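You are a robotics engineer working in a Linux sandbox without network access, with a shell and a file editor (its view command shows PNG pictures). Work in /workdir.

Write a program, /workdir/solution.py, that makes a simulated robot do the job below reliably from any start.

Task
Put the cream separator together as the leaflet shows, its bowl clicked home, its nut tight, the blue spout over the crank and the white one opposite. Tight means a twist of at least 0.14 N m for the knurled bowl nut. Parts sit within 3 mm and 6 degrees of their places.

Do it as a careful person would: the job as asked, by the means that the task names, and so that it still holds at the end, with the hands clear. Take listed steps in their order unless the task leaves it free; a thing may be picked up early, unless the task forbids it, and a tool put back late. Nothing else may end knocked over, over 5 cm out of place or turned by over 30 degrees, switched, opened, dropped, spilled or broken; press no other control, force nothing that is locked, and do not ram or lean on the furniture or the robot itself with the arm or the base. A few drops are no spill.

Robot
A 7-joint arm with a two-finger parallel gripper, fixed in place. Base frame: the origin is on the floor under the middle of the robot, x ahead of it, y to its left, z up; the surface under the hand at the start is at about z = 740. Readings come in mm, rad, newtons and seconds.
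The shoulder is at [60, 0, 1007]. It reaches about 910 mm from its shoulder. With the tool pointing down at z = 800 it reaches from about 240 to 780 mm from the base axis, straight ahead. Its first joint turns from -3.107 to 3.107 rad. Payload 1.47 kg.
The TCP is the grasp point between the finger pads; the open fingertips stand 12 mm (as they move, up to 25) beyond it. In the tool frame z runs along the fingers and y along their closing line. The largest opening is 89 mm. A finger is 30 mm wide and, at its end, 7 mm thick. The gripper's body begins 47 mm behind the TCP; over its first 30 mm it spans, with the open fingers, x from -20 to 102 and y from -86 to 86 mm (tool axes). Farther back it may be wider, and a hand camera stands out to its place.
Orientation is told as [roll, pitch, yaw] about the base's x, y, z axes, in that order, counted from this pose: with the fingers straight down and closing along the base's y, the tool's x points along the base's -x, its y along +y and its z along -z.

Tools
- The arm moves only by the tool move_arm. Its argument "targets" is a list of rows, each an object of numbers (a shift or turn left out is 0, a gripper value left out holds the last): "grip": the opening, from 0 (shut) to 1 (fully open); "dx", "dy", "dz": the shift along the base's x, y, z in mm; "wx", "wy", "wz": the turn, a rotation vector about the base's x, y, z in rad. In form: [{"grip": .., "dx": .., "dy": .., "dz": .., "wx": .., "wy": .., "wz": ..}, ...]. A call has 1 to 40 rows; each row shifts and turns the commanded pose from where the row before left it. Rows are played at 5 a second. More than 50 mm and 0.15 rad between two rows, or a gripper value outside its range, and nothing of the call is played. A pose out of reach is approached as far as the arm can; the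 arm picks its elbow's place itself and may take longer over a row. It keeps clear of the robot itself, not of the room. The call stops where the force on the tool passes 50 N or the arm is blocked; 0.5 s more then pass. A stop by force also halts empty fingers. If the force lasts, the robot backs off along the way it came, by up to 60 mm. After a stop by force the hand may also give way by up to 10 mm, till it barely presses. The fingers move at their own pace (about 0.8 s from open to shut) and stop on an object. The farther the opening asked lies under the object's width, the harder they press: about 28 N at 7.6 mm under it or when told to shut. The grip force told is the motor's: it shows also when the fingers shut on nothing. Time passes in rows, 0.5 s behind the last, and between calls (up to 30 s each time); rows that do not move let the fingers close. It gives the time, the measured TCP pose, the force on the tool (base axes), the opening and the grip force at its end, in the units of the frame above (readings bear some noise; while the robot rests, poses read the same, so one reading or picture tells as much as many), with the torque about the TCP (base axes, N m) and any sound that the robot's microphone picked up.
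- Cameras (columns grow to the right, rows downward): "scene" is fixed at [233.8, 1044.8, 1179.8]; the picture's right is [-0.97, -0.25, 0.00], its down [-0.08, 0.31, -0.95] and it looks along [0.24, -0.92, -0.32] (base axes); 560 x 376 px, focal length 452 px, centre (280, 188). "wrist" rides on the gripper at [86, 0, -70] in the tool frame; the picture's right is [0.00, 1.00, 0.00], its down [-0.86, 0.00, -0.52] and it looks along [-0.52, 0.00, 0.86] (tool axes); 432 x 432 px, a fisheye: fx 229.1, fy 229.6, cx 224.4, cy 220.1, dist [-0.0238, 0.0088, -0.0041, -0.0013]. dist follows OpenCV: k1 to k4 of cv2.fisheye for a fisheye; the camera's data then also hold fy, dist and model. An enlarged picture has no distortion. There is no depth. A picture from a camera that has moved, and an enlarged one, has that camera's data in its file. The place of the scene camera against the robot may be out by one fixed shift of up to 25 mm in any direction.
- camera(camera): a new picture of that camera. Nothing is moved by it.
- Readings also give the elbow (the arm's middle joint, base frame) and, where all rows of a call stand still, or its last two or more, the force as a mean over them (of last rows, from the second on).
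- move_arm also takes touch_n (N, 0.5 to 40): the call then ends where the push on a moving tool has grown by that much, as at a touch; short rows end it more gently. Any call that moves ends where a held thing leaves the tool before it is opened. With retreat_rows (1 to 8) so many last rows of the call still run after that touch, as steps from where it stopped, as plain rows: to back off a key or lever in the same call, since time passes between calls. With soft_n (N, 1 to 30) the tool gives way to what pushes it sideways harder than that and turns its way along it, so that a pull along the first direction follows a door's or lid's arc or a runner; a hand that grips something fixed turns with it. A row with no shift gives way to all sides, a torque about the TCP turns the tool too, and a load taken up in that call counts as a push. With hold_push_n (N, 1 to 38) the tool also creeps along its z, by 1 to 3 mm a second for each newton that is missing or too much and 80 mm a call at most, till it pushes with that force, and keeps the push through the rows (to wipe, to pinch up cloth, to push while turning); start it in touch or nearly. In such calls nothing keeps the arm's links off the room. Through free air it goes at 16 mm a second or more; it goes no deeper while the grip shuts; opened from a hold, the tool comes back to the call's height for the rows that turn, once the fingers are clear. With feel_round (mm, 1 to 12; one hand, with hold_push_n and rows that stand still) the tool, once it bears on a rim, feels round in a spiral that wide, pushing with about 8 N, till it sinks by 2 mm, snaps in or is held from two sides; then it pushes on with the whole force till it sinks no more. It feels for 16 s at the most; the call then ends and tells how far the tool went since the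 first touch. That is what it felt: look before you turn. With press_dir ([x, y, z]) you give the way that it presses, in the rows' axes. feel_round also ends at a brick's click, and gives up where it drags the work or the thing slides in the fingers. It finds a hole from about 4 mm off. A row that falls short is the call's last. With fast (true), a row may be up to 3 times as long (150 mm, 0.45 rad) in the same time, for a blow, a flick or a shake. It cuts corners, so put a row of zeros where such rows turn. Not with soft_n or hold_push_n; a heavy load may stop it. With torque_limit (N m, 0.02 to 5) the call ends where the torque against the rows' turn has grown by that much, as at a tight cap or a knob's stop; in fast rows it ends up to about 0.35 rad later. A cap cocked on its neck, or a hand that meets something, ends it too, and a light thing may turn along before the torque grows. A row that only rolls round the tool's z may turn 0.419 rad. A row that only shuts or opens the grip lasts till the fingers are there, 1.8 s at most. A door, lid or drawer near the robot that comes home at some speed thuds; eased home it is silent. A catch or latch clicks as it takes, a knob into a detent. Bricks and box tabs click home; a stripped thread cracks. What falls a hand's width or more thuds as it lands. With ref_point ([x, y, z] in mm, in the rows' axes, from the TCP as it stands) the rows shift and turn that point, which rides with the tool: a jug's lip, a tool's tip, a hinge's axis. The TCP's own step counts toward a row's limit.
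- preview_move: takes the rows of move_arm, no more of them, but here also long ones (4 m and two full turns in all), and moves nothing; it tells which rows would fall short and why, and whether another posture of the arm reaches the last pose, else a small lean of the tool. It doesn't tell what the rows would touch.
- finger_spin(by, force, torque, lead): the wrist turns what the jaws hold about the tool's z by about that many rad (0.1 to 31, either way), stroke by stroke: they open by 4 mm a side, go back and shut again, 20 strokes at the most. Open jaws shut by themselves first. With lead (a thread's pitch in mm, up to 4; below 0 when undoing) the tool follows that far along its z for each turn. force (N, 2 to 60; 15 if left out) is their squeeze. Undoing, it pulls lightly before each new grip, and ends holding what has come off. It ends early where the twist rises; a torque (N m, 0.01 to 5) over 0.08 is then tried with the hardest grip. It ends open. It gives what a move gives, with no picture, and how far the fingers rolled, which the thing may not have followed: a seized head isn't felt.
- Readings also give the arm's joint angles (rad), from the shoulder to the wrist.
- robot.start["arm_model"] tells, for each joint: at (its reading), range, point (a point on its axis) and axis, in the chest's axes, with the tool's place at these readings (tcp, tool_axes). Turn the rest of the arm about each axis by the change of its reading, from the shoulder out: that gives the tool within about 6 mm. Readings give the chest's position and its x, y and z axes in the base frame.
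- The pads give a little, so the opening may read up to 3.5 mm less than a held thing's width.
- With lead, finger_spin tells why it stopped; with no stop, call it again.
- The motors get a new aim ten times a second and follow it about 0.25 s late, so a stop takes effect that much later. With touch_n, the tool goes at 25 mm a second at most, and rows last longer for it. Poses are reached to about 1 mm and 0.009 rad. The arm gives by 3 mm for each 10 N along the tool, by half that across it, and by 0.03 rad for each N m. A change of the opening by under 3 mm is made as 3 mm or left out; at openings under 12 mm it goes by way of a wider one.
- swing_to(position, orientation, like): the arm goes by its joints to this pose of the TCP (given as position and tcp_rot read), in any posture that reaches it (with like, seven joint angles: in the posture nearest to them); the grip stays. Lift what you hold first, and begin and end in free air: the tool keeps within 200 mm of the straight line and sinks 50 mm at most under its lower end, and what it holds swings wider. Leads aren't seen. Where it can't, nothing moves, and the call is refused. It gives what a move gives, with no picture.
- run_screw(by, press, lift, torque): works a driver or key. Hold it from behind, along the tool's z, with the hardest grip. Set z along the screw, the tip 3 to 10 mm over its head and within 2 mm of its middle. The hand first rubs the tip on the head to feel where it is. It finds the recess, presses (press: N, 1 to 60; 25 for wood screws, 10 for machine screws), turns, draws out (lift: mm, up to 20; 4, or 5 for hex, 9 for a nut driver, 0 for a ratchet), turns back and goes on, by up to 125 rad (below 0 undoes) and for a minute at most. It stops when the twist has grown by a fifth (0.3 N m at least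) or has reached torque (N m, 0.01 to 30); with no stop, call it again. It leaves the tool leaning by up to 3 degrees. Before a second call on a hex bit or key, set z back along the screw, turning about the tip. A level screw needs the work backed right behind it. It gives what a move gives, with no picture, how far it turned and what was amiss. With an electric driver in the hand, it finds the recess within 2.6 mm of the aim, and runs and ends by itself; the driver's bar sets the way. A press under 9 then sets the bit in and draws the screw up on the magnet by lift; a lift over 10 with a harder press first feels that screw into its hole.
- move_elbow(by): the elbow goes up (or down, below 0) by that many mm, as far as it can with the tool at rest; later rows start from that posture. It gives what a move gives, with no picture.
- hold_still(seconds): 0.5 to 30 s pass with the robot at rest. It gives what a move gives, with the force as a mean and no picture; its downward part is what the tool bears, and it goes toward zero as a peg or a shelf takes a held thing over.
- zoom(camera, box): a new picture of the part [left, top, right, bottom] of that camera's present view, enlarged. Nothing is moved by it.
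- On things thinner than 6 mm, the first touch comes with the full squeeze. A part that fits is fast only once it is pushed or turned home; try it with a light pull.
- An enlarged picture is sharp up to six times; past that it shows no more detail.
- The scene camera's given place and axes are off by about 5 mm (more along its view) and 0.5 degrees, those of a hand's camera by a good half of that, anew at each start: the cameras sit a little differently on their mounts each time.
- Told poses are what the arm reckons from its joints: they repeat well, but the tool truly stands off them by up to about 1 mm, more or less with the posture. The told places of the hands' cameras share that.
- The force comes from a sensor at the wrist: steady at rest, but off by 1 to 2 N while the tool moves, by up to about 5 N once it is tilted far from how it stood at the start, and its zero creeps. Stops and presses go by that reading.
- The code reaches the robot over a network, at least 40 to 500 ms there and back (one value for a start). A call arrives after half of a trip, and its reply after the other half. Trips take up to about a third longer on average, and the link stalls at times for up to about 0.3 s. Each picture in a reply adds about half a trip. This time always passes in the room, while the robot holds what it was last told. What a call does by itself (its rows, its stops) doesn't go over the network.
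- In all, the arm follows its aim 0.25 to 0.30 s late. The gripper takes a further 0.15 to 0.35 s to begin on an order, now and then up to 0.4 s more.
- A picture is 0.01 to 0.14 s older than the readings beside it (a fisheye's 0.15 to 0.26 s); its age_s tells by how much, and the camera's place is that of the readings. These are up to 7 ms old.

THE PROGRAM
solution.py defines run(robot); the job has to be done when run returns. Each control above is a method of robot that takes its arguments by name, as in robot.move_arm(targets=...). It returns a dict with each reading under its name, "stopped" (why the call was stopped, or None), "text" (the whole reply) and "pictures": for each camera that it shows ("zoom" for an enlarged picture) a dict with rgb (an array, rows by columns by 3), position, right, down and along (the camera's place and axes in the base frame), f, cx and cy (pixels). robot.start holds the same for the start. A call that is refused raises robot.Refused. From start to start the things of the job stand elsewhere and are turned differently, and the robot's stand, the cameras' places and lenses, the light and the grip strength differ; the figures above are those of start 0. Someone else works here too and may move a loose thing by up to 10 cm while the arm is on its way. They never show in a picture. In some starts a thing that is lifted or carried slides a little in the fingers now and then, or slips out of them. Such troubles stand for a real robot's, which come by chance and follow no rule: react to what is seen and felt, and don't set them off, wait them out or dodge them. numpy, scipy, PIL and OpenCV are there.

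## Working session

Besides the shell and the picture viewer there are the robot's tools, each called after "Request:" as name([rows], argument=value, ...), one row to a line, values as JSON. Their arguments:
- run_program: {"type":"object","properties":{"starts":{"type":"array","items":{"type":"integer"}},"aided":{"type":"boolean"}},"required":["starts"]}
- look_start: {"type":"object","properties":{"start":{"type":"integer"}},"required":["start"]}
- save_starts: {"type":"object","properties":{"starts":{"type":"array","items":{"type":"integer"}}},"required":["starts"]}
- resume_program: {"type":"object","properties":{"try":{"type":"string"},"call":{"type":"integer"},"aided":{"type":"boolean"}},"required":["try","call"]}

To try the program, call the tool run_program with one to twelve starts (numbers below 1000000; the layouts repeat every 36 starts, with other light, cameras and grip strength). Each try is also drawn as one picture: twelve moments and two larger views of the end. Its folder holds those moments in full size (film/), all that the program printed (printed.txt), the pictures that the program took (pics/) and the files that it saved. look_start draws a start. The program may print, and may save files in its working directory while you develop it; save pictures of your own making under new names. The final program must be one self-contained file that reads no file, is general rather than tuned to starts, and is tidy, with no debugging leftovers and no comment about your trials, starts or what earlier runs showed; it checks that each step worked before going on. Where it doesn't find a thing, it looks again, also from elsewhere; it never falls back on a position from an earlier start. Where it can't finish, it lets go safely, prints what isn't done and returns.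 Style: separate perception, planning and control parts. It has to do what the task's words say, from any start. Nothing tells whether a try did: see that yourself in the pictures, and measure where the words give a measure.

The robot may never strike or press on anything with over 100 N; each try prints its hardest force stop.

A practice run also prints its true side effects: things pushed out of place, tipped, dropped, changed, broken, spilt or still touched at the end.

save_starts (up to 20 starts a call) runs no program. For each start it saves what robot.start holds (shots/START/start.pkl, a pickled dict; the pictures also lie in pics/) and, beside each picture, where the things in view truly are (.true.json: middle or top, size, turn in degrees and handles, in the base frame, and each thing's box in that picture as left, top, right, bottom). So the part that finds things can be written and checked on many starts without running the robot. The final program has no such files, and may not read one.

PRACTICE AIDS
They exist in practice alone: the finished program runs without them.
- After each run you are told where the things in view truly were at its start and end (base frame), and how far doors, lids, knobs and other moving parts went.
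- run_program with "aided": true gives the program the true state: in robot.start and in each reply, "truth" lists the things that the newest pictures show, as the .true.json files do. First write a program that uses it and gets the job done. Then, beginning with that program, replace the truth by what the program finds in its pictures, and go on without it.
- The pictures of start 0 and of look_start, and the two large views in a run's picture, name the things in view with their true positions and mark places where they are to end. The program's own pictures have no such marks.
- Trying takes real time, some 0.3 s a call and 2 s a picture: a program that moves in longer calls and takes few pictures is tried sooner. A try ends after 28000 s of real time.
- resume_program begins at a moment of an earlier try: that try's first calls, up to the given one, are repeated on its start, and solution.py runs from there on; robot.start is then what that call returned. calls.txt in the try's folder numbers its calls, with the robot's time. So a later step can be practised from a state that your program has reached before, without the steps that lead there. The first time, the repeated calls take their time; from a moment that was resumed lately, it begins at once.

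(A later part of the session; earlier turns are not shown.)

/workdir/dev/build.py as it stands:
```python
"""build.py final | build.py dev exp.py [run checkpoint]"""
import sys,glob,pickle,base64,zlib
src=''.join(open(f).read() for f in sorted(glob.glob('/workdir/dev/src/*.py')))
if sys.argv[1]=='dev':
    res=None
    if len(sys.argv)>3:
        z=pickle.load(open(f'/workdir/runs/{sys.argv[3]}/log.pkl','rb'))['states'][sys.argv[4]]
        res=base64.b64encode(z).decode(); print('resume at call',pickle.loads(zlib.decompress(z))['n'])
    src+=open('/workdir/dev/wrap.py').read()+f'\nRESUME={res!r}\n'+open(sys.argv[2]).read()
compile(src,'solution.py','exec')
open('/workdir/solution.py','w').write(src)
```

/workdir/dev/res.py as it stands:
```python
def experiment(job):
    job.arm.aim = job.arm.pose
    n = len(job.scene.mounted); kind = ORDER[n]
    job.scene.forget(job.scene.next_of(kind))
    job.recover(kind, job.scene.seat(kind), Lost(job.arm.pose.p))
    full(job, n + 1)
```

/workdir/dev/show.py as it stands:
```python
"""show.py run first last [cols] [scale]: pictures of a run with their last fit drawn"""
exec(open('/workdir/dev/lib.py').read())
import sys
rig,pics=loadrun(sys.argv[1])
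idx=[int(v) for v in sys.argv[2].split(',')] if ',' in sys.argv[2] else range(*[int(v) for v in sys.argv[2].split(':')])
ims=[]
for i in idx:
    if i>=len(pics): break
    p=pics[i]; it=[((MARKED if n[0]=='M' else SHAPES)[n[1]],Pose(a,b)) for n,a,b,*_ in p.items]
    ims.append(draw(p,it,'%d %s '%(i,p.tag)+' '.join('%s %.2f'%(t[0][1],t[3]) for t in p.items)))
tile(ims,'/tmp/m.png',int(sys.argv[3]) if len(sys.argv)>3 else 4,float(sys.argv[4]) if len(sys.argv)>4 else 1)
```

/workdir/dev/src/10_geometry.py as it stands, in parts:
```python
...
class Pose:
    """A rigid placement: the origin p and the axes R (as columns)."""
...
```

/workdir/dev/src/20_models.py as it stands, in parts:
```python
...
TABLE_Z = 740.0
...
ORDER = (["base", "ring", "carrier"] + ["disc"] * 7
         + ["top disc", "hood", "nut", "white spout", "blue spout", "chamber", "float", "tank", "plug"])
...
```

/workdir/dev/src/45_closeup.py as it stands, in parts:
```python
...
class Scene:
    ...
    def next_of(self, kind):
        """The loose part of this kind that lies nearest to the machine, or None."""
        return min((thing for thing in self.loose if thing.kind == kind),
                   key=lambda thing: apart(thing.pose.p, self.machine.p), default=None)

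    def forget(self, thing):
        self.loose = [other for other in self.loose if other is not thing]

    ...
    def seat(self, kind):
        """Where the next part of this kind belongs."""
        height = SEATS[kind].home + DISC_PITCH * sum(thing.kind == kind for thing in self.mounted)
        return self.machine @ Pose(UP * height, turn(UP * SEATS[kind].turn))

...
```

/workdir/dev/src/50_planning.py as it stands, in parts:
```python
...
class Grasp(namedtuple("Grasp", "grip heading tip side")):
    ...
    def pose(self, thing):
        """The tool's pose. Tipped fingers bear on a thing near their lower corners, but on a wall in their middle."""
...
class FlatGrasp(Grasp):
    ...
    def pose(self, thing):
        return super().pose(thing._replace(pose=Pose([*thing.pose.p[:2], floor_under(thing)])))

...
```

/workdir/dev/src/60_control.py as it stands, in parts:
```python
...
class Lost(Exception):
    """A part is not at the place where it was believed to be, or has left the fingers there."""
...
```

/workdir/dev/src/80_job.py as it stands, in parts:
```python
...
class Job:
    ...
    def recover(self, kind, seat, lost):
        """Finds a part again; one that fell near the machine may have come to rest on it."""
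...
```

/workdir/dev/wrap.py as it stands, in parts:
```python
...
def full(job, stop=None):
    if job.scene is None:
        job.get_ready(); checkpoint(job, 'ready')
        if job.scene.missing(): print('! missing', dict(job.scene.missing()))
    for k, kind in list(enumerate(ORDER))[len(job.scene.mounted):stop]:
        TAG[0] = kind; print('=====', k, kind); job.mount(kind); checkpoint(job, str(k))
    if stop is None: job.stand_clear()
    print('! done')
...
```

Request:
resume_program(try="067_start52", call=497)

```text
start 52: the program ran to its end; ended at 1439 s after 273 calls; force stops 0; side effects: none; picture: runs/068_start52/film.png
truly, at the start (base frame, mm): bowl ring middle [422.0, 234.0, 753.0], turned -93.0 degrees; disc carrier middle [365.0, 415.0, 762.0], turned 40.0 degrees; separator disc middle [534.0, 473.0, 771.0], turned -91.0 degrees; separator disc middle [533.0, 403.0, 771.0], turned -91.0 degrees; separator disc middle [532.0, 333.0, 771.0], turned -91.0 degrees; separator disc middle [531.0, 263.0, 771.0], turned -91.0 degrees; separator disc middle [618.0, 471.0, 771.0], turned -91.0 degrees; separator disc middle [617.0, 401.0, 771.0], turned -91.0 degrees; separator disc middle [616.0, 331.0, 771.0], turned -91.0 degrees; top disc middle [615.0, 261.0, 777.0], turned -91.0 degrees; bowl hood middle [425.0, 612.0, 768.0], turned 123.0 degrees; skim milk spout middle [476.0, -171.0, 764.0], turned -26.0 degrees; cream spout middle [470.0, -456.0, 756.0], turned -26.0 degrees; float chamber middle [717.0, -174.0, 763.0], turned 20.0 degrees; milk float middle [748.0, 35.0, 750.0], turned -152.0 degrees; milk tank middle [709.0, -434.0, 784.0], turned -151.0 degrees
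truly, at the end (base frame, mm): bowl ring middle [580.0, 49.0, 874.0], turned -87.0 degrees; disc carrier middle [580.0, 50.0, 899.0], turned -8.0 degrees; separator disc middle [580.0, 50.0, 903.0], turned -129.0 degrees; separator disc middle [581.0, 49.0, 894.0], turned -130.0 degrees; separator disc middle [581.0, 50.0, 889.0], turned -129.0 degrees; separator disc middle [581.0, 50.0, 897.0], turned -76.0 degrees; separator disc middle [580.0, 49.0, 900.0], turned -128.0 degrees; separator disc middle [581.0, 50.0, 892.0], turned -129.0 degrees; separator disc middle [580.0, 50.0, 886.0], turned -158.0 degrees; top disc middle [580.0, 50.0, 913.0], turned 56.0 degrees; bowl hood middle [425.0, 612.0, 768.0], turned 123.0 degrees; skim milk spout middle [476.0, -171.0, 764.0], turned -26.0 degrees; cream spout middle [470.0, -456.0, 756.0], turned -26.0 degrees; float chamber middle [717.0, -174.0, 763.0], turned 20.0 degrees; milk float middle [748.0, 35.0, 750.0], turned -152.0 degrees; milk tank middle [709.0, -434.0, 784.0], turned -151.0 degrees
! LOST top disc [ 598.1  157.4 1019.6] [] call 482
! OFF top disc [-0.67  1.05 -5.94] tilt 11.7 yaw -0.2 share 0.60
! OFF top disc [-0.05 -0.3  -2.7 ] tilt 0.4 yaw 0.0 share 0.59
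! LOST top disc [ 571.08 -317.97  766.52] ['set_on', 'lower_onto', 'target_on'] call 570
! LOST top disc [ 552.01 -329.99  766.26] ['set_on', 'lower_onto', 'target_on'] call 601
! SLID top disc d [-0.42  0.93 -0.33] w [ 4.49 -0.03 -2.34] share 0.91 world [ 612.63 -320.25  825.36] tilt 179.7 yaw 5.1
! LOST top disc [ 552.01 -330.02  766.27] ['set_on', 'lower_onto', 'target_on'] call 636
! LOST top disc [ 552.01 -330.03  766.27] ['set_on', 'lower_onto', 'target_on'] call 669
! LOST top disc [ 552.01 -329.99  766.26] ['set_on', 'lower_onto', 'target_on'] call 702
! LOST top disc [ 559.56 -328.57  749.68] ['set_on', 'lower_onto', 'target_on'] call 726
! done
```

```bash
cd /workdir; cat > dev/res_ring.py <<'E'
def experiment(job):
    job.arm.aim = job.arm.pose
    n = len(job.scene.mounted); kind = ORDER[n]
    ring = job.scene.next_of(kind); job.scene.stand = Pose([*ring.pose.p[:2], TABLE_Z])
    job.scene.forget(ring)
    job.recover(kind, job.scene.seat(kind), Lost(job.arm.pose.p))
    full(job, n + 1)
E
python3 dev/build.py dev dev/res_ring.py 067_start50 0
```

```text
resume at call 70
```

Request:
resume_program(try="067_start50", call=101)

```text
start 50: the program ran to its end; ended at 345 s after 66 calls; force stops 0; side effects: none; picture: runs/069_start50/film.png
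truly, at the start (base frame, mm): bowl ring middle [431.0, 305.0, 753.0], turned -109.0 degrees; disc carrier middle [510.0, -49.0, 762.0], turned 16.0 degrees; separator disc middle [593.0, 498.0, 771.0], turned -100.0 degrees; separator disc middle [580.0, 430.0, 771.0], turned -100.0 degrees; separator disc middle [567.0, 361.0, 771.0], turned -100.0 degrees; separator disc middle [555.0, 292.0, 771.0], turned -100.0 degrees; separator disc middle [675.0, 483.0, 771.0], turned -100.0 degrees; separator disc middle [663.0, 414.0, 771.0], turned -100.0 degrees; separator disc middle [650.0, 346.0, 771.0], turned -100.0 degrees; top disc middle [637.0, 277.0, 777.0], turned -100.0 degrees; bowl hood middle [403.0, 511.0, 768.0], turned 31.0 degrees; skim milk spout middle [469.0, -187.0, 764.0], turned 178.0 degrees; cream spout middle [507.0, -426.0, 756.0], turned 101.0 degrees; float chamber middle [712.0, -156.0, 763.0], turned 81.0 degrees; milk float middle [724.0, 66.0, 750.0], turned 143.0 degrees; milk tank middle [699.0, -375.0, 784.0], turned 175.0 degrees
truly, at the end (base frame, mm): bowl ring middle [580.0, 50.0, 874.0], turned -121.0 degrees; disc carrier middle [510.0, -49.0, 762.0], turned 16.0 degrees; separator disc middle [593.0, 498.0, 771.0], turned -100.0 degrees; separator disc middle [580.0, 430.0, 771.0], turned -100.0 degrees; separator disc middle [567.0, 361.0, 771.0], turned -100.0 degrees; separator disc middle [555.0, 292.0, 771.0], turned -100.0 degrees; separator disc middle [675.0, 483.0, 771.0], turned -100.0 degrees; separator disc middle [663.0, 414.0, 771.0], turned -100.0 degrees; separator disc middle [650.0, 346.0, 771.0], turned -100.0 degrees; top disc middle [637.0, 277.0, 777.0], turned -100.0 degrees; bowl hood middle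 [403.0, 511.0, 768.0], turned 31.0 degrees; skim milk spout middle [469.0, -187.0, 764.0], turned 178.0 degrees; cream spout middle [507.0, -426.0, 756.0], turned 101.0 degrees; float chamber middle [712.0, -156.0, 763.0], turned 81.0 degrees; milk float middle [724.0, 66.0, 750.0], turned 143.0 degrees; milk tank middle [699.0, -375.0, 784.0], turned 175.0 degrees
! LOST ring [447.6 298.3 984.8] [] call 70
! LOST ring [419.86 320.28 751.34] ['set_on', 'lay_ring', 'target_on'] call 101
! done
```

```bash
cd /workdir; python3 dev/build.py dev dev/res.py 067_start55 17
```

```text
resume at call 634
```

Request:
resume_program(try="067_start55", call=648)

```text
start 55: the program ran to its end; ended at 2147 s after 486 calls; force stops 0; side effects: none; picture: runs/070_start55/film.png
truly, at the start (base frame, mm): bowl ring middle [432.0, 254.0, 753.0], turned -55.0 degrees; disc carrier middle [718.0, 230.0, 762.0], turned 158.0 degrees; separator disc middle [553.0, 445.0, 771.0], turned -90.0 degrees; separator disc middle [553.0, 375.0, 771.0], turned -90.0 degrees; separator disc middle [553.0, 305.0, 771.0], turned -90.0 degrees; separator disc middle [553.0, 235.0, 771.0], turned -90.0 degrees; separator disc middle [637.0, 445.0, 771.0], turned -90.0 degrees; separator disc middle [637.0, 375.0, 771.0], turned -90.0 degrees; separator disc middle [637.0, 305.0, 771.0], turned -90.0 degrees; top disc middle [637.0, 235.0, 777.0], turned -90.0 degrees; bowl hood middle [441.0, 433.0, 768.0], turned 47.0 degrees; skim milk spout middle [477.0, -219.0, 764.0], turned -79.0 degrees; cream spout middle [470.0, -432.0, 756.0], turned -19.0 degrees; float chamber middle [709.0, -117.0, 763.0], turned -121.0 degrees; milk float middle [728.0, 44.0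, 750.0], turned -45.0 degrees; milk tank middle [693.0, -378.0, 784.0], turned 178.0 degrees
truly, at the end (base frame, mm): skim milk spout middle [571.0, 33.0, 892.0], turned -76.0 degrees; cream spout middle [586.0, -33.0, 922.0], turned -77.0 degrees; float chamber middle [579.0, 0.0, 955.0], turned -73.0 degrees; milk float middle [579.0, 1.0, 965.0], turned 50.0 degrees; milk tank middle [488.0, -98.0, 789.0], turned -16.0 degrees; tap plug middle [468.0, -328.0, 749.0], turned 45.0 degrees; ring holder middle [430.0, 256.0, 747.0], turned -55.0 degrees
! LOST plug [ 635.4  164.3 1062.9] [] call 634
! LOST plug [621.33 131.78 733.35] ['set_on', 'pick_up', 'hover_over', 'go_over'] call 645
! LOST plug [621.03 131.69 733.95] ['set_on', 'pick_up', 'hover_over', 'go_over'] call 655
! LOST plug [698.14  63.02 743.39] ['set_on', 'pick_up', 'reach_round'] call 725
! SLID plug d [-13.04  -0.55 -15.03] w [-0.7  -4.35  0.49] share 0.83 world [688.44  71.86 804.43] tilt 82.0 yaw 39.2
! LOST plug [ 508.33 -360.98  745.63] ['set_on', 'lower_onto', 'target_on'] call 773
! LOST plug [ 437.79 -304.7   739.2 ] ['set_on', 'pick_up', 'reach_round'] call 814
! LOST plug [ 475.96 -379.51  745.65] ['set_on', 'lower_onto', 'target_on'] call 860
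! LOST plug [ 476.69 -380.63  734.41] ['set_on', 'pick_up', 'hover_over', 'go_over'] call 890
! LOST plug [ 463.06 -291.91  745.13] ['set_on', 'pick_up', 'reach_round', 'see'] call 924
! LOST plug [ 476.13 -379.63  733.6 ] ['set_on', 'pick_up', 'hover_over', 'go_over'] call 954
! LOST plug [ 477.64 -386.3   748.65] ['set_on', 'pick_up', 'reach_round'] call 1020
! SLID plug d [ 4.33 -0.28 -3.43] w [ 0.05 -1.05 -0.25] share 0.88 world [ 476.47 -379.04  804.25] tilt 85.8 yaw 7.4
! LOST plug [ 508.71 -360.63  746.05] ['set_on', 'lower_onto', 'target_on'] call 1064
! LOST plug [ 509.5  -360.06  733.62] ['set_on', 'pick_up', 'hover_over', 'go_over'] call 1094
! FAILED plug <run_path>.Trouble: the plug could not be put in its place call 1120
```

```bash
cd /workdir; awk '/#71[0-9] /,/#776 /' runs/070_start55/trace.txt | cut -c1-200 | grep -v picture | head -90
```

```text
 #710 swing {} t1307 [469.0, 470.9, 1133.7] F [1.0, -0.1, 0.8] T [-0.03, 0.15, 0.06] gap 88.4 0.1 
 #711 move_ {'d': [-43.0, 43.0, 0.0]} t1308 [427.2, 512.1, 1133.8] F [0.6, -0.3, 0.9] T [-0.02, 0.11, 0.03] gap 88.4 0.2 
SURVEY {'plug': 1} -> plug [690  70  17] t91 0.21
GRASP plug FallenGrasp heading -0.71 (out 0.11) tip 0.72 side 1
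 #713 move_ {'d': [43.0, -43.0, 0.0]} t1340 [469.6, 469.8, 1134.1] F [0.7, 0.0, 1.1] T [-0.07, 0.14, 0.03] gap 88.4 0.1 
 #714 swing {} t1343 [650.7, 103.4, 1113.7] F [-0.6, 1.6, 0.0] T [-0.19, -0.06, -0.09] gap 88.4 0.0 
 #715 move_ {'d': [0.0, 0.0, 0.0], 'g': 23.6} t1344 [650.7, 103.9, 1113.6] F [-0.4, 1.5, 0.1] T [-0.18, -0.03, -0.09] gap 23.5 0.0 mean force: [-0.3, 1.41, 0.0]
 #716 move_ {'d': [0.0, 0.0, -259.9]} t1347 [650.7, 103.7, 853.1] F [-0.3, 1.4, 0.3] T [-0.14, -0.01, -0.1] gap 23.5 0.1 
SEE plug [698.34  63.   746.61] tilt 88.2 yaw 46.7 moved [  8.63  -7.26 -10.  ] share 0.97
GRASP plug FallenGrasp heading -0.72 (out 0.10) tip 0.72 side 1
 #718 move_ {'d': [0.0, 0.0, 269.4]} t1352 [650.8, 104.1, 1121.7] F [-0.3, 1.4, 0.0] T [-0.16, -0.04, -0.08] gap 23.5 0.1 
 #719 swing {} t1352 [643.8, 110.7, 1122.6] F [-0.2, 1.4, 0.1] T [-0.16, -0.01, -0.1] gap 23.5 0.1 
 #720 move_ {'d': [0.0, 0.0, -276.9]} t1355 [644.1, 110.9, 845.1] F [-0.5, 1.4, 0.0] T [-0.16, -0.06, -0.08] gap 23.5 0.0 
SEE plug [698.14  63.02 743.39] tilt 85.7 yaw 43.7 moved [-0.21  0.02 -3.22] share 0.96
 #722 move_ {'d': [-0.0, -0.0, -43.3]} t1356 [644.5, 111.5, 802.3] F [-0.3, 1.2, 0.6] T [-0.1, 0.01, -0.06] gap 23.5 0.1 
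 #723 move_ {'touch_n': 4, 'd': [0.0, 0.0, -32.9]} t1359 [643.8, 110.1, 769.8] F [0.0, 0.1, 0.8] T [-0.19, -0.07, -0.11] gap 23.2 0.1 
SEE plug [702.53  59.15 747.43] tilt 88.5 yaw 47.1 moved [ 4.4  -3.87  4.05] share 0.89
 #725 move_ {'d': [0.0, -0.0, 75.9]} t1360 [643.0, 111.0, 844.4] F [-0.6, 1.5, 0.0] T [-0.18, -0.06, -0.09] gap 23.5 0.2 
! LOST plug [698.14  63.02 743.39] ['set_on', 'pick_up', 'reach_round'] call 725
 #726 move_ {'d': [0.0, 0.0, 267.6]} t1363 [643.7, 110.6, 1112.2] F [-0.6, 1.4, 0.1] T [-0.17, -0.06, -0.07] gap 23.5 0.1 
 #727 swing {} t1365 [385.7, 455.8, 1133.6] F [0.9, -0.1, 1.1] T [-0.05, 0.17, 0.03] gap 23.5 0.1 
 #728 move_ {'d': [0.0, 0.0, 0.0], 'g': 88.8} t1367 [385.4, 455.9, 1133.5] F [0.8, 0.0, 1.4] T [-0.08, 0.16, 0.03] gap 88.7 0.0 mean force: [0.76, 0.04, 1.09]
 #730 swing {} t1369 [488.7, 360.9, 1133.9] F [0.4, 0.1, 1.1] T [-0.07, 0.09, -0.01] gap 88.7 0.0 
 #732 swing {} t1372 [579.7, 208.5, 1133.7] F [0.5, 0.5, 1.0] T [-0.1, 0.12, -0.04] gap 88.7 0.1 
 #734 swing {} t1374 [619.0, 28.5, 1133.6] F [0.3, 0.5, 0.9] T [-0.08, 0.09, -0.05] gap 88.7 0.1 
 #736 swing {} t1376 [593.9, -164.9, 1134.3] F [0.4, 0.7, 0.6] T [-0.1, 0.09, -0.06] gap 88.7 0.2 
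 #738 swing {} t1379 [505.9, -337.6, 1133.9] F [-0.1, 1.0, 0.4] T [-0.13, 0.02, -0.05] gap 88.7 0.0 
 #740 swing {} t1381 [297.9, -332.1, 1133.9] F [-0.1, 0.0, 0.6] T [0.0, 0.0, -0.01] gap 88.7 0.0 
 #742 swing {} t1384 [386.2, -249.1, 1133.8] F [0.0, 0.2, 0.4] T [-0.03, 0.01, -0.01] gap 88.7 0.2 
 #744 swing {} t1386 [457.4, -101.4, 1133.5] F [-0.3, -0.1, 0.5] T [0.01, -0.05, 0.0] gap 88.7 0.0 
 #746 swing {} t1388 [461.7, 82.3, 1133.7] F [-0.4, 0.1, 0.7] T [-0.03, -0.06, -0.01] gap 88.7 0.1 
 #748 swing {} t1391 [386.1, 247.7, 1133.5] F [0.2, 0.1, 0.9] T [-0.03, 0.03, -0.01] gap 88.7 0.0 
 #750 swing {} t1393 [263.5, 355.6, 1134.4] F [0.4, -0.3, 0.8] T [0.03, 0.06, 0.01] gap 88.7 0.2 
SURVEY {} -> 
GRASP plug FallenGrasp heading -0.72 (out 0.09) tip 0.90 side 1
 #752 swing {} t1400 [660.8, 96.0, 1113.7] F [-0.6, 1.5, 0.6] T [-0.11, 0.0, -0.1] gap 88.7 0.1 
 #753 move_ {'d': [0.0, 0.0, 0.0], 'g': 23.6} t1402 [660.9, 95.8, 1113.8] F [-0.4, 1.7, 0.5] T [-0.14, 0.02, -0.12] gap 23.5 0.1 mean force: [-0.45, 1.63, 0.4]
 #754 move_ {'d': [0.0, 0.0, -269.1]} t1404 [661.2, 95.9, 844.2] F [-0.5, 1.7, 0.7] T [-0.12, 0.02, -0.12] gap 23.5 0.1 
SEE plug [701.97  60.25 747.07] tilt 86.8 yaw 45.2 moved [-0.56  1.11 -0.37] share 0.97
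 #756 move_ {'d': [-0.5, 1.1, -42.1]} t1406 [660.4, 96.3, 802.3] F [-0.3, 1.5, 0.5] T [-0.11, 0.02, -0.11] gap 23.5 0.0 
 #757 move_ {'touch_n': 4, 'd': [0.0, 0.0, -32.9]} t1409 [660.4, 96.5, 769.1] F [-0.6, 1.6, 0.5] T [-0.12, -0.01, -0.1] gap 23.5 0.1 
SEE plug [702.62  59.23 744.99] tilt 86.3 yaw 44.9 moved [ 0.65 -1.02 -2.08] share 0.86
 #759 move_ {'d': [0.0, 0.0, 0.0], 'g': 0.0} t1411 [660.5, 96.5, 769.5] F [-0.4, 1.9, 0.4] T [-0.16, -0.02, -0.11] gap 11.9 28.1 mean force: [-0.39, 1.81, 0.47]
 #760 move_ {'touch_n': 15, 'd': [0.0, 0.0, 25.0]} t1413 [660.5, 95.9, 794.4] F [-0.8, 1.6, -0.5] T [-0.13, -0.04, -0.09] gap 11.9 27.9 
 #761 move_ {'d': [0.0, 0.0, 35.0]} t1414 [660.4, 96.5, 829.7] F [-0.8, 1.4, -0.3] T [-0.1, -0.04, -0.06] gap 11.9 27.5 
! SLID plug d [-13.04  -0.55 -15.03] w [-0.7  -4.35  0.49] share 0.83 world [688.44  71.86 804.43] tilt 82.0 yaw 39.2
 #763 move_ {'touch_n': 12, 'd': [0.0, 0.0, 120.0]} t1420 [660.7, 96.0, 949.5] F [-0.7, 1.8, -0.1] T [-0.13, -0.01, -0.1] gap 11.9 27.8 
 #764 move_ {'d': [0.0, 0.0, 175.4]} t1424 [660.6, 96.2, 1124.6] F [-0.4, 1.4, -0.3] T [-0.09, 0.01, -0.1] gap 11.9 27.8 
 #765 move_ {'d': [-205.6, -32.9, 0.0]} t1426 [454.2, 63.2, 1124.6] F [-0.3, 1.5, -0.3] T [-0.11, 0.01, -0.1] gap 11.9 28.7 
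 #767 hold_ {'seconds': 0.5} t1427 [454.6, 63.1, 1124.5] F [-0.6, 1.4, -0.6] T [-0.12, -0.04, -0.08] gap 11.9 27.6 mean force: [-0.48, 1.54, -0.31]
 #768 move_ {'d': [-83.2, -314.0, -2.2]} t1430 [372.2, -251.1, 1122.7] F [-0.4, 2.0, -0.3] T [-0.14, 0.01, -0.16] gap 11.9 27.7 
 #769 move_ {'d': [107.3, -86.5, 0.0]} t1431 [479.2, -338.0, 1123.6] F [-0.6, 1.5, 0.3] T [-0.06, 0.04, -0.1] gap 11.9 27.7 
 #770 move_ {'d': [0.0, 0.0, -328.7]} t1434 [480.0, -336.3, 794.2] F [-0.9, 1.6, -0.2] T [-0.1, -0.01, -0.08] gap 11.9 28.4 
 #771 move_ {'touch_n': 3, 'd': [0.0, 0.0, -32.0]} t1437 [479.1, -337.3, 766.5] F [-0.8, 1.8, 0.6] T [-0.12, 0.03, -0.15] gap 11.9 28.5 stopped in row 11: TOUCH
 #772 move_ {'d': [0.0, 0.0, 0.0], 'g': 20.0} t1438 [479.1, -337.3, 766.6] F [-0.4, 1.5, 0.9] T [-0.09, 0.03, -0.12] gap 19.7 0.1 mean force: [-0.65, 1.49, 0.59]
 #773 move_ {'d': [0.0, 0.0, 109.5]} t1440 [479.0, -336.5, 876.1] F [-0.4, 1.8, 0.6] T [-0.12, 0.03, -0.15] gap 19.7 0.2 
! LOST plug [ 508.33 -360.98  745.63] ['set_on', 'lower_onto', 'target_on'] call 773
 #774 move_ {'d': [0.0, 0.0, 237.0]} t1442 [478.9, -336.7, 1112.9] F [-0.9, 1.7, 0.4] T [-0.12, -0.02, -0.1] gap 19.7 0.1 
 #775 swing {} t1445 [387.1, 454.8, 1133.8] F [0.7, 0.0, 1.3] T [-0.08, 0.13, 0.02] gap 19.7 0.0 
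 #776 move_ {'d': [0.0, 0.0, 0.0], 'g': 88.8} t1448 [385.5, 455.3, 1133.8] F [0.5, 0.1, 1.2] T [-0.08, 0.11, 0.01] gap 88.4 0.1 mean force: [0.6, -0.05, 1.33]
```

View /workdir/runs/070_start55/film.png

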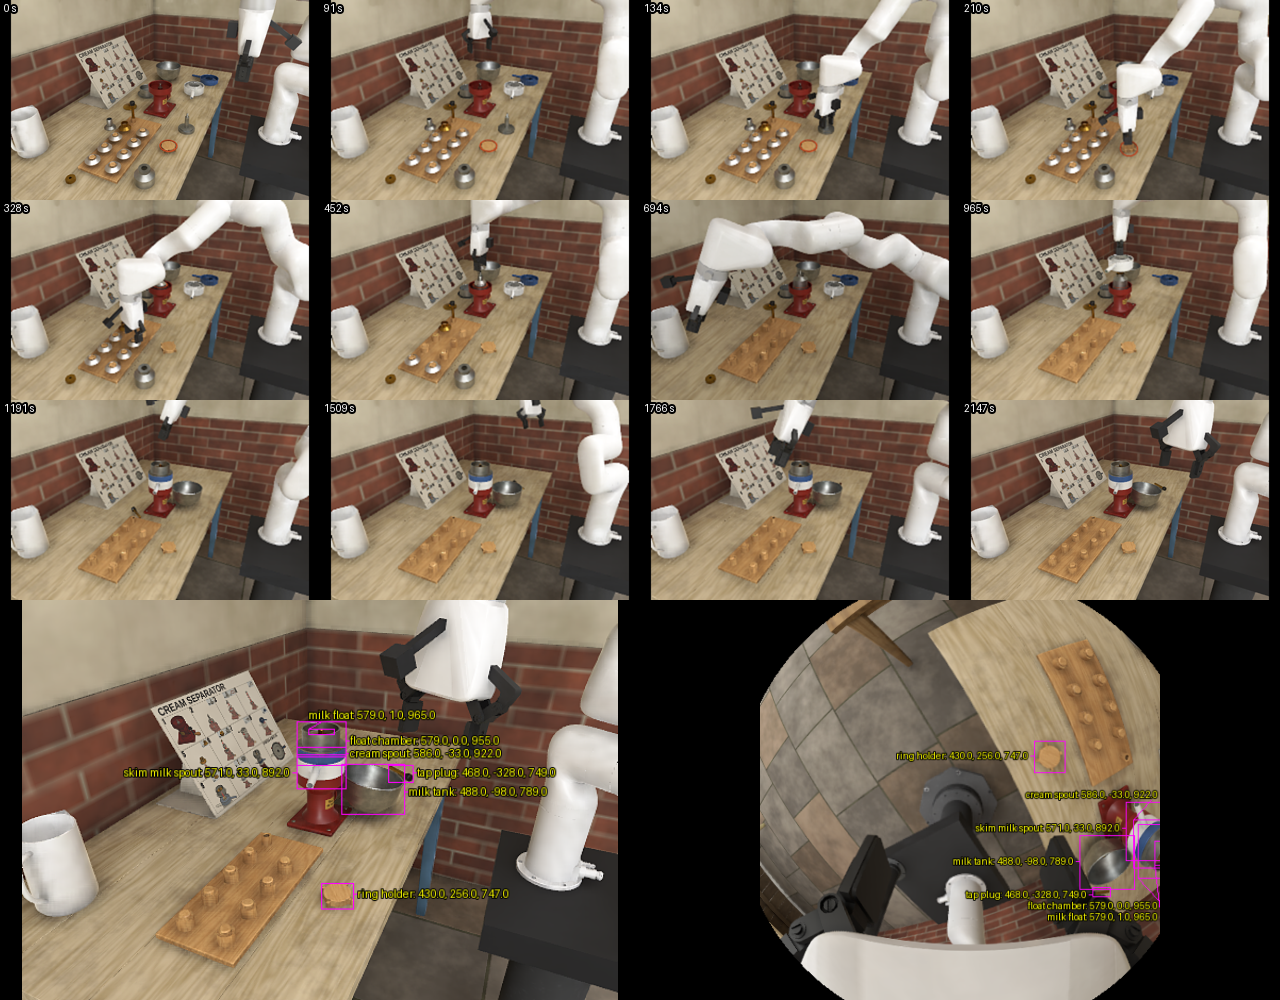

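```bash
cd /workdir; head -42 runs/070_start55/trace.txt | cut -c1-220; sed -n '646,672p' runs/070_start55/calls.txt | tr '\n' ';'; python3 dev/show.py 070_start55 0:6 3 0.7
```

```text
! LOST plug [ 635.4  164.3 1062.9] [] call 634
 #635 move_ {'d': [0.0, 0.0, 11.3]} t1160 [635.2, 164.2, 1073.9] F [0.3, -0.3, -0.1] T [0.04, 0.04, -0.02] gap 0.0 22.5 
 #636 move_ {'d': [-56.1, -16.0, 33.8]} t1162 [578.7, 148.2, 1108.6] F [0.2, 0.0, 0.7] T [0.0, 0.0, -0.01] gap 0.0 22.7 
 #637 swing {} t1164 [550.1, 88.4, 1133.0] F [0.2, 0.6, 0.8] T [-0.09, 0.06, -0.04] gap 0.0 22.5 
 #638 move_ {'d': [0.0, 0.0, 0.0], 'g': 88.8} t1166 [550.6, 88.8, 1133.2] F [0.6, 1.0, 0.6] T [-0.14, 0.11, -0.06] gap 88.7 0.1 mean force: [0.61, 0.71, 0.52]
 #639 picture 0
 #640 swing {} t1168 [523.0, 184.5, 1134.4] F [0.7, 0.3, 0.5] T [-0.05, 0.12, -0.01] gap 88.7 0.0 
 #641 picture 1
SURVEY {'plug': 1} -> plug [618 132   2] t81 0.37
===== 18 plug
GRASP plug FallenGrasp heading 5.56 (out 0.23) tip 0.90 side -1
 #642 swing {} t1179 [660.1, 95.6, 1112.7] F [-0.2, 2.0, 0.3] T [-0.16, 0.01, -0.16] gap 88.7 0.1 
 #643 move_ {'d': [0.0, 0.0, 0.0], 'g': 23.6} t1180 [659.9, 95.6, 1113.6] F [-0.3, 1.6, -0.1] T [-0.15, -0.03, -0.12] gap 23.5 0.1 mean force: [-0.08, 1.86, 0.06]
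 #644 move_ {'d': [0.0, 0.0, -264.9]} t1183 [660.1, 95.7, 849.1] F [0.0, 2.1, 0.1] T [-0.19, 0.01, -0.18] gap 23.5 0.0 heard: thud
 #645 picture 2
SEE plug [621.33 131.78 733.35] tilt 82.7 yaw 38.8 moved [ 3.01 -0.16 -8.88] share 0.60
GRASP plug None
! LOST plug [621.33 131.78 733.35] ['set_on', 'pick_up', 'hover_over', 'go_over'] call 645
 #646 move_ {'d': [0.0, 0.0, 264.9]} t1188 [659.8, 95.2, 1113.8] F [0.0, 1.8, 0.2] T [-0.15, 0.01, -0.16] gap 23.5 0.3 
 #647 swing {} t1191 [533.2, 61.8, 1133.7] F [0.7, 0.7, 0.8] T [-0.1, 0.14, -0.04] gap 23.5 0.0 
 #648 move_ {'d': [0.0, 0.0, 0.0], 'g': 88.8} t1193 [532.7, 61.8, 1133.6] F [0.4, 0.5, 0.5] T [-0.07, 0.07, -0.03] gap 88.4 0.1 mean force: [0.66, 0.63, 0.55]
 #649 picture 3
 #650 swing {} t1195 [511.0, 155.0, 1133.8] F [0.9, 0.3, 0.5] T [-0.04, 0.15, -0.01] gap 88.4 0.0 
 #651 picture 4
SURVEY {'plug': 1} -> plug [619 132   4] t83 0.26
GRASP plug FallenGrasp heading 5.55 (out 0.23) tip 0.90 side -1
 #652 swing {} t1205 [660.6, 95.6, 1113.2] F [0.1, 1.6, -0.2] T [-0.19, -0.02, -0.17] gap 88.4 0.0 
 #653 move_ {'d': [0.0, 0.0, 0.0], 'g': 23.6} t1208 [660.5, 95.7, 1113.4] F [-0.2, 1.8, 0.1] T [-0.16, -0.01, -0.14] gap 24.1 0.0 mean force: [-0.19, 2.01, 0.09]
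 #654 move_ {'d': [0.0, 0.0, -265.6]} t1210 [659.9, 95.2, 847.6] F [-0.4, 1.4, 0.2] T [-0.11, 0.0, -0.1] gap 24.1 0.0 
 #655 picture 5
SEE plug [621.03 131.69 733.95] tilt 82.8 yaw 38.8 moved [  2.02  -0.69 -10.  ] share 0.62
GRASP plug None
! LOST plug [621.03 131.69 733.95] ['set_on', 'pick_up', 'hover_over', 'go_over'] call 655
 #656 move_ {'d': [0.0, 0.0, 265.4]} t1215 [660.1, 95.4, 1112.9] F [-0.1, 1.7, -0.1] T [-0.17, -0.02, -0.13] gap 24.1 0.0 
 #657 swing {} t1218 [385.3, 455.6, 1133.5] F [0.8, 0.1, 0.9] T [-0.04, 0.14, 0.03] gap 24.1 0.2 
 #658 move_ {'d': [0.0, 0.0, 0.0], 'g': 88.8} t1220 [385.6, 455.4, 1133.5] F [0.9, -0.2, 0.8] T [-0.02, 0.14, 0.04] gap 88.4 0.0 mean force: [1.02, 0.0, 0.88]
 #659 picture 6
 #660 swing {} t1222 [488.6, 360.2, 1133.3] F [0.9, 0.3, 0.4] T [-0.08, 0.13, -0.01] gap 88.4 0.1 
 #661 picture 7
 #662 swing {} t1224 [580.2, 208.6, 1134.1] F [0.8, 0.8, 0.2] T [-0.11, 0.12, -0.03] gap 88.4 0.0 
 #663 picture 8
 #664 swing {} t1226 [619.1, 28.2, 1133.5] F [0.8, 0.5, 0.6] T [-0.09, 0.14, -0.05] gap 88.4 0.0 
646 1154.7 s zoom;647 1157.7 s move_arm;648 1159.3 s move_arm;649 1160.5 s move_arm;650 1161.9 s move_arm;651 1163.7 s swing_to;652 1165.8 s move_arm;653 1166.2 s zoom;654 1167.5 s swing_to;655 1167.9 s zoom;656 1178.6 s swing_to;657 1180.2 s move_arm;658 1183.1 s move_arm;659 1183.5 s zoom;660 1187.8 s move_arm;661 1191.2 s swing_to;662 1193.3 s move_arm;663 1193.7 s zoom;664 1195.2 s swing_to;665 1195.6 s zoom;666 1205.4 s swing_to;667 1207.7 s move_arm;668 1209.8 s move_arm;669 1210.3 s zoom;670 1215.4 s move_arm;671 1218.0 s swing_to;672 1219.8 s move_arm;
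```

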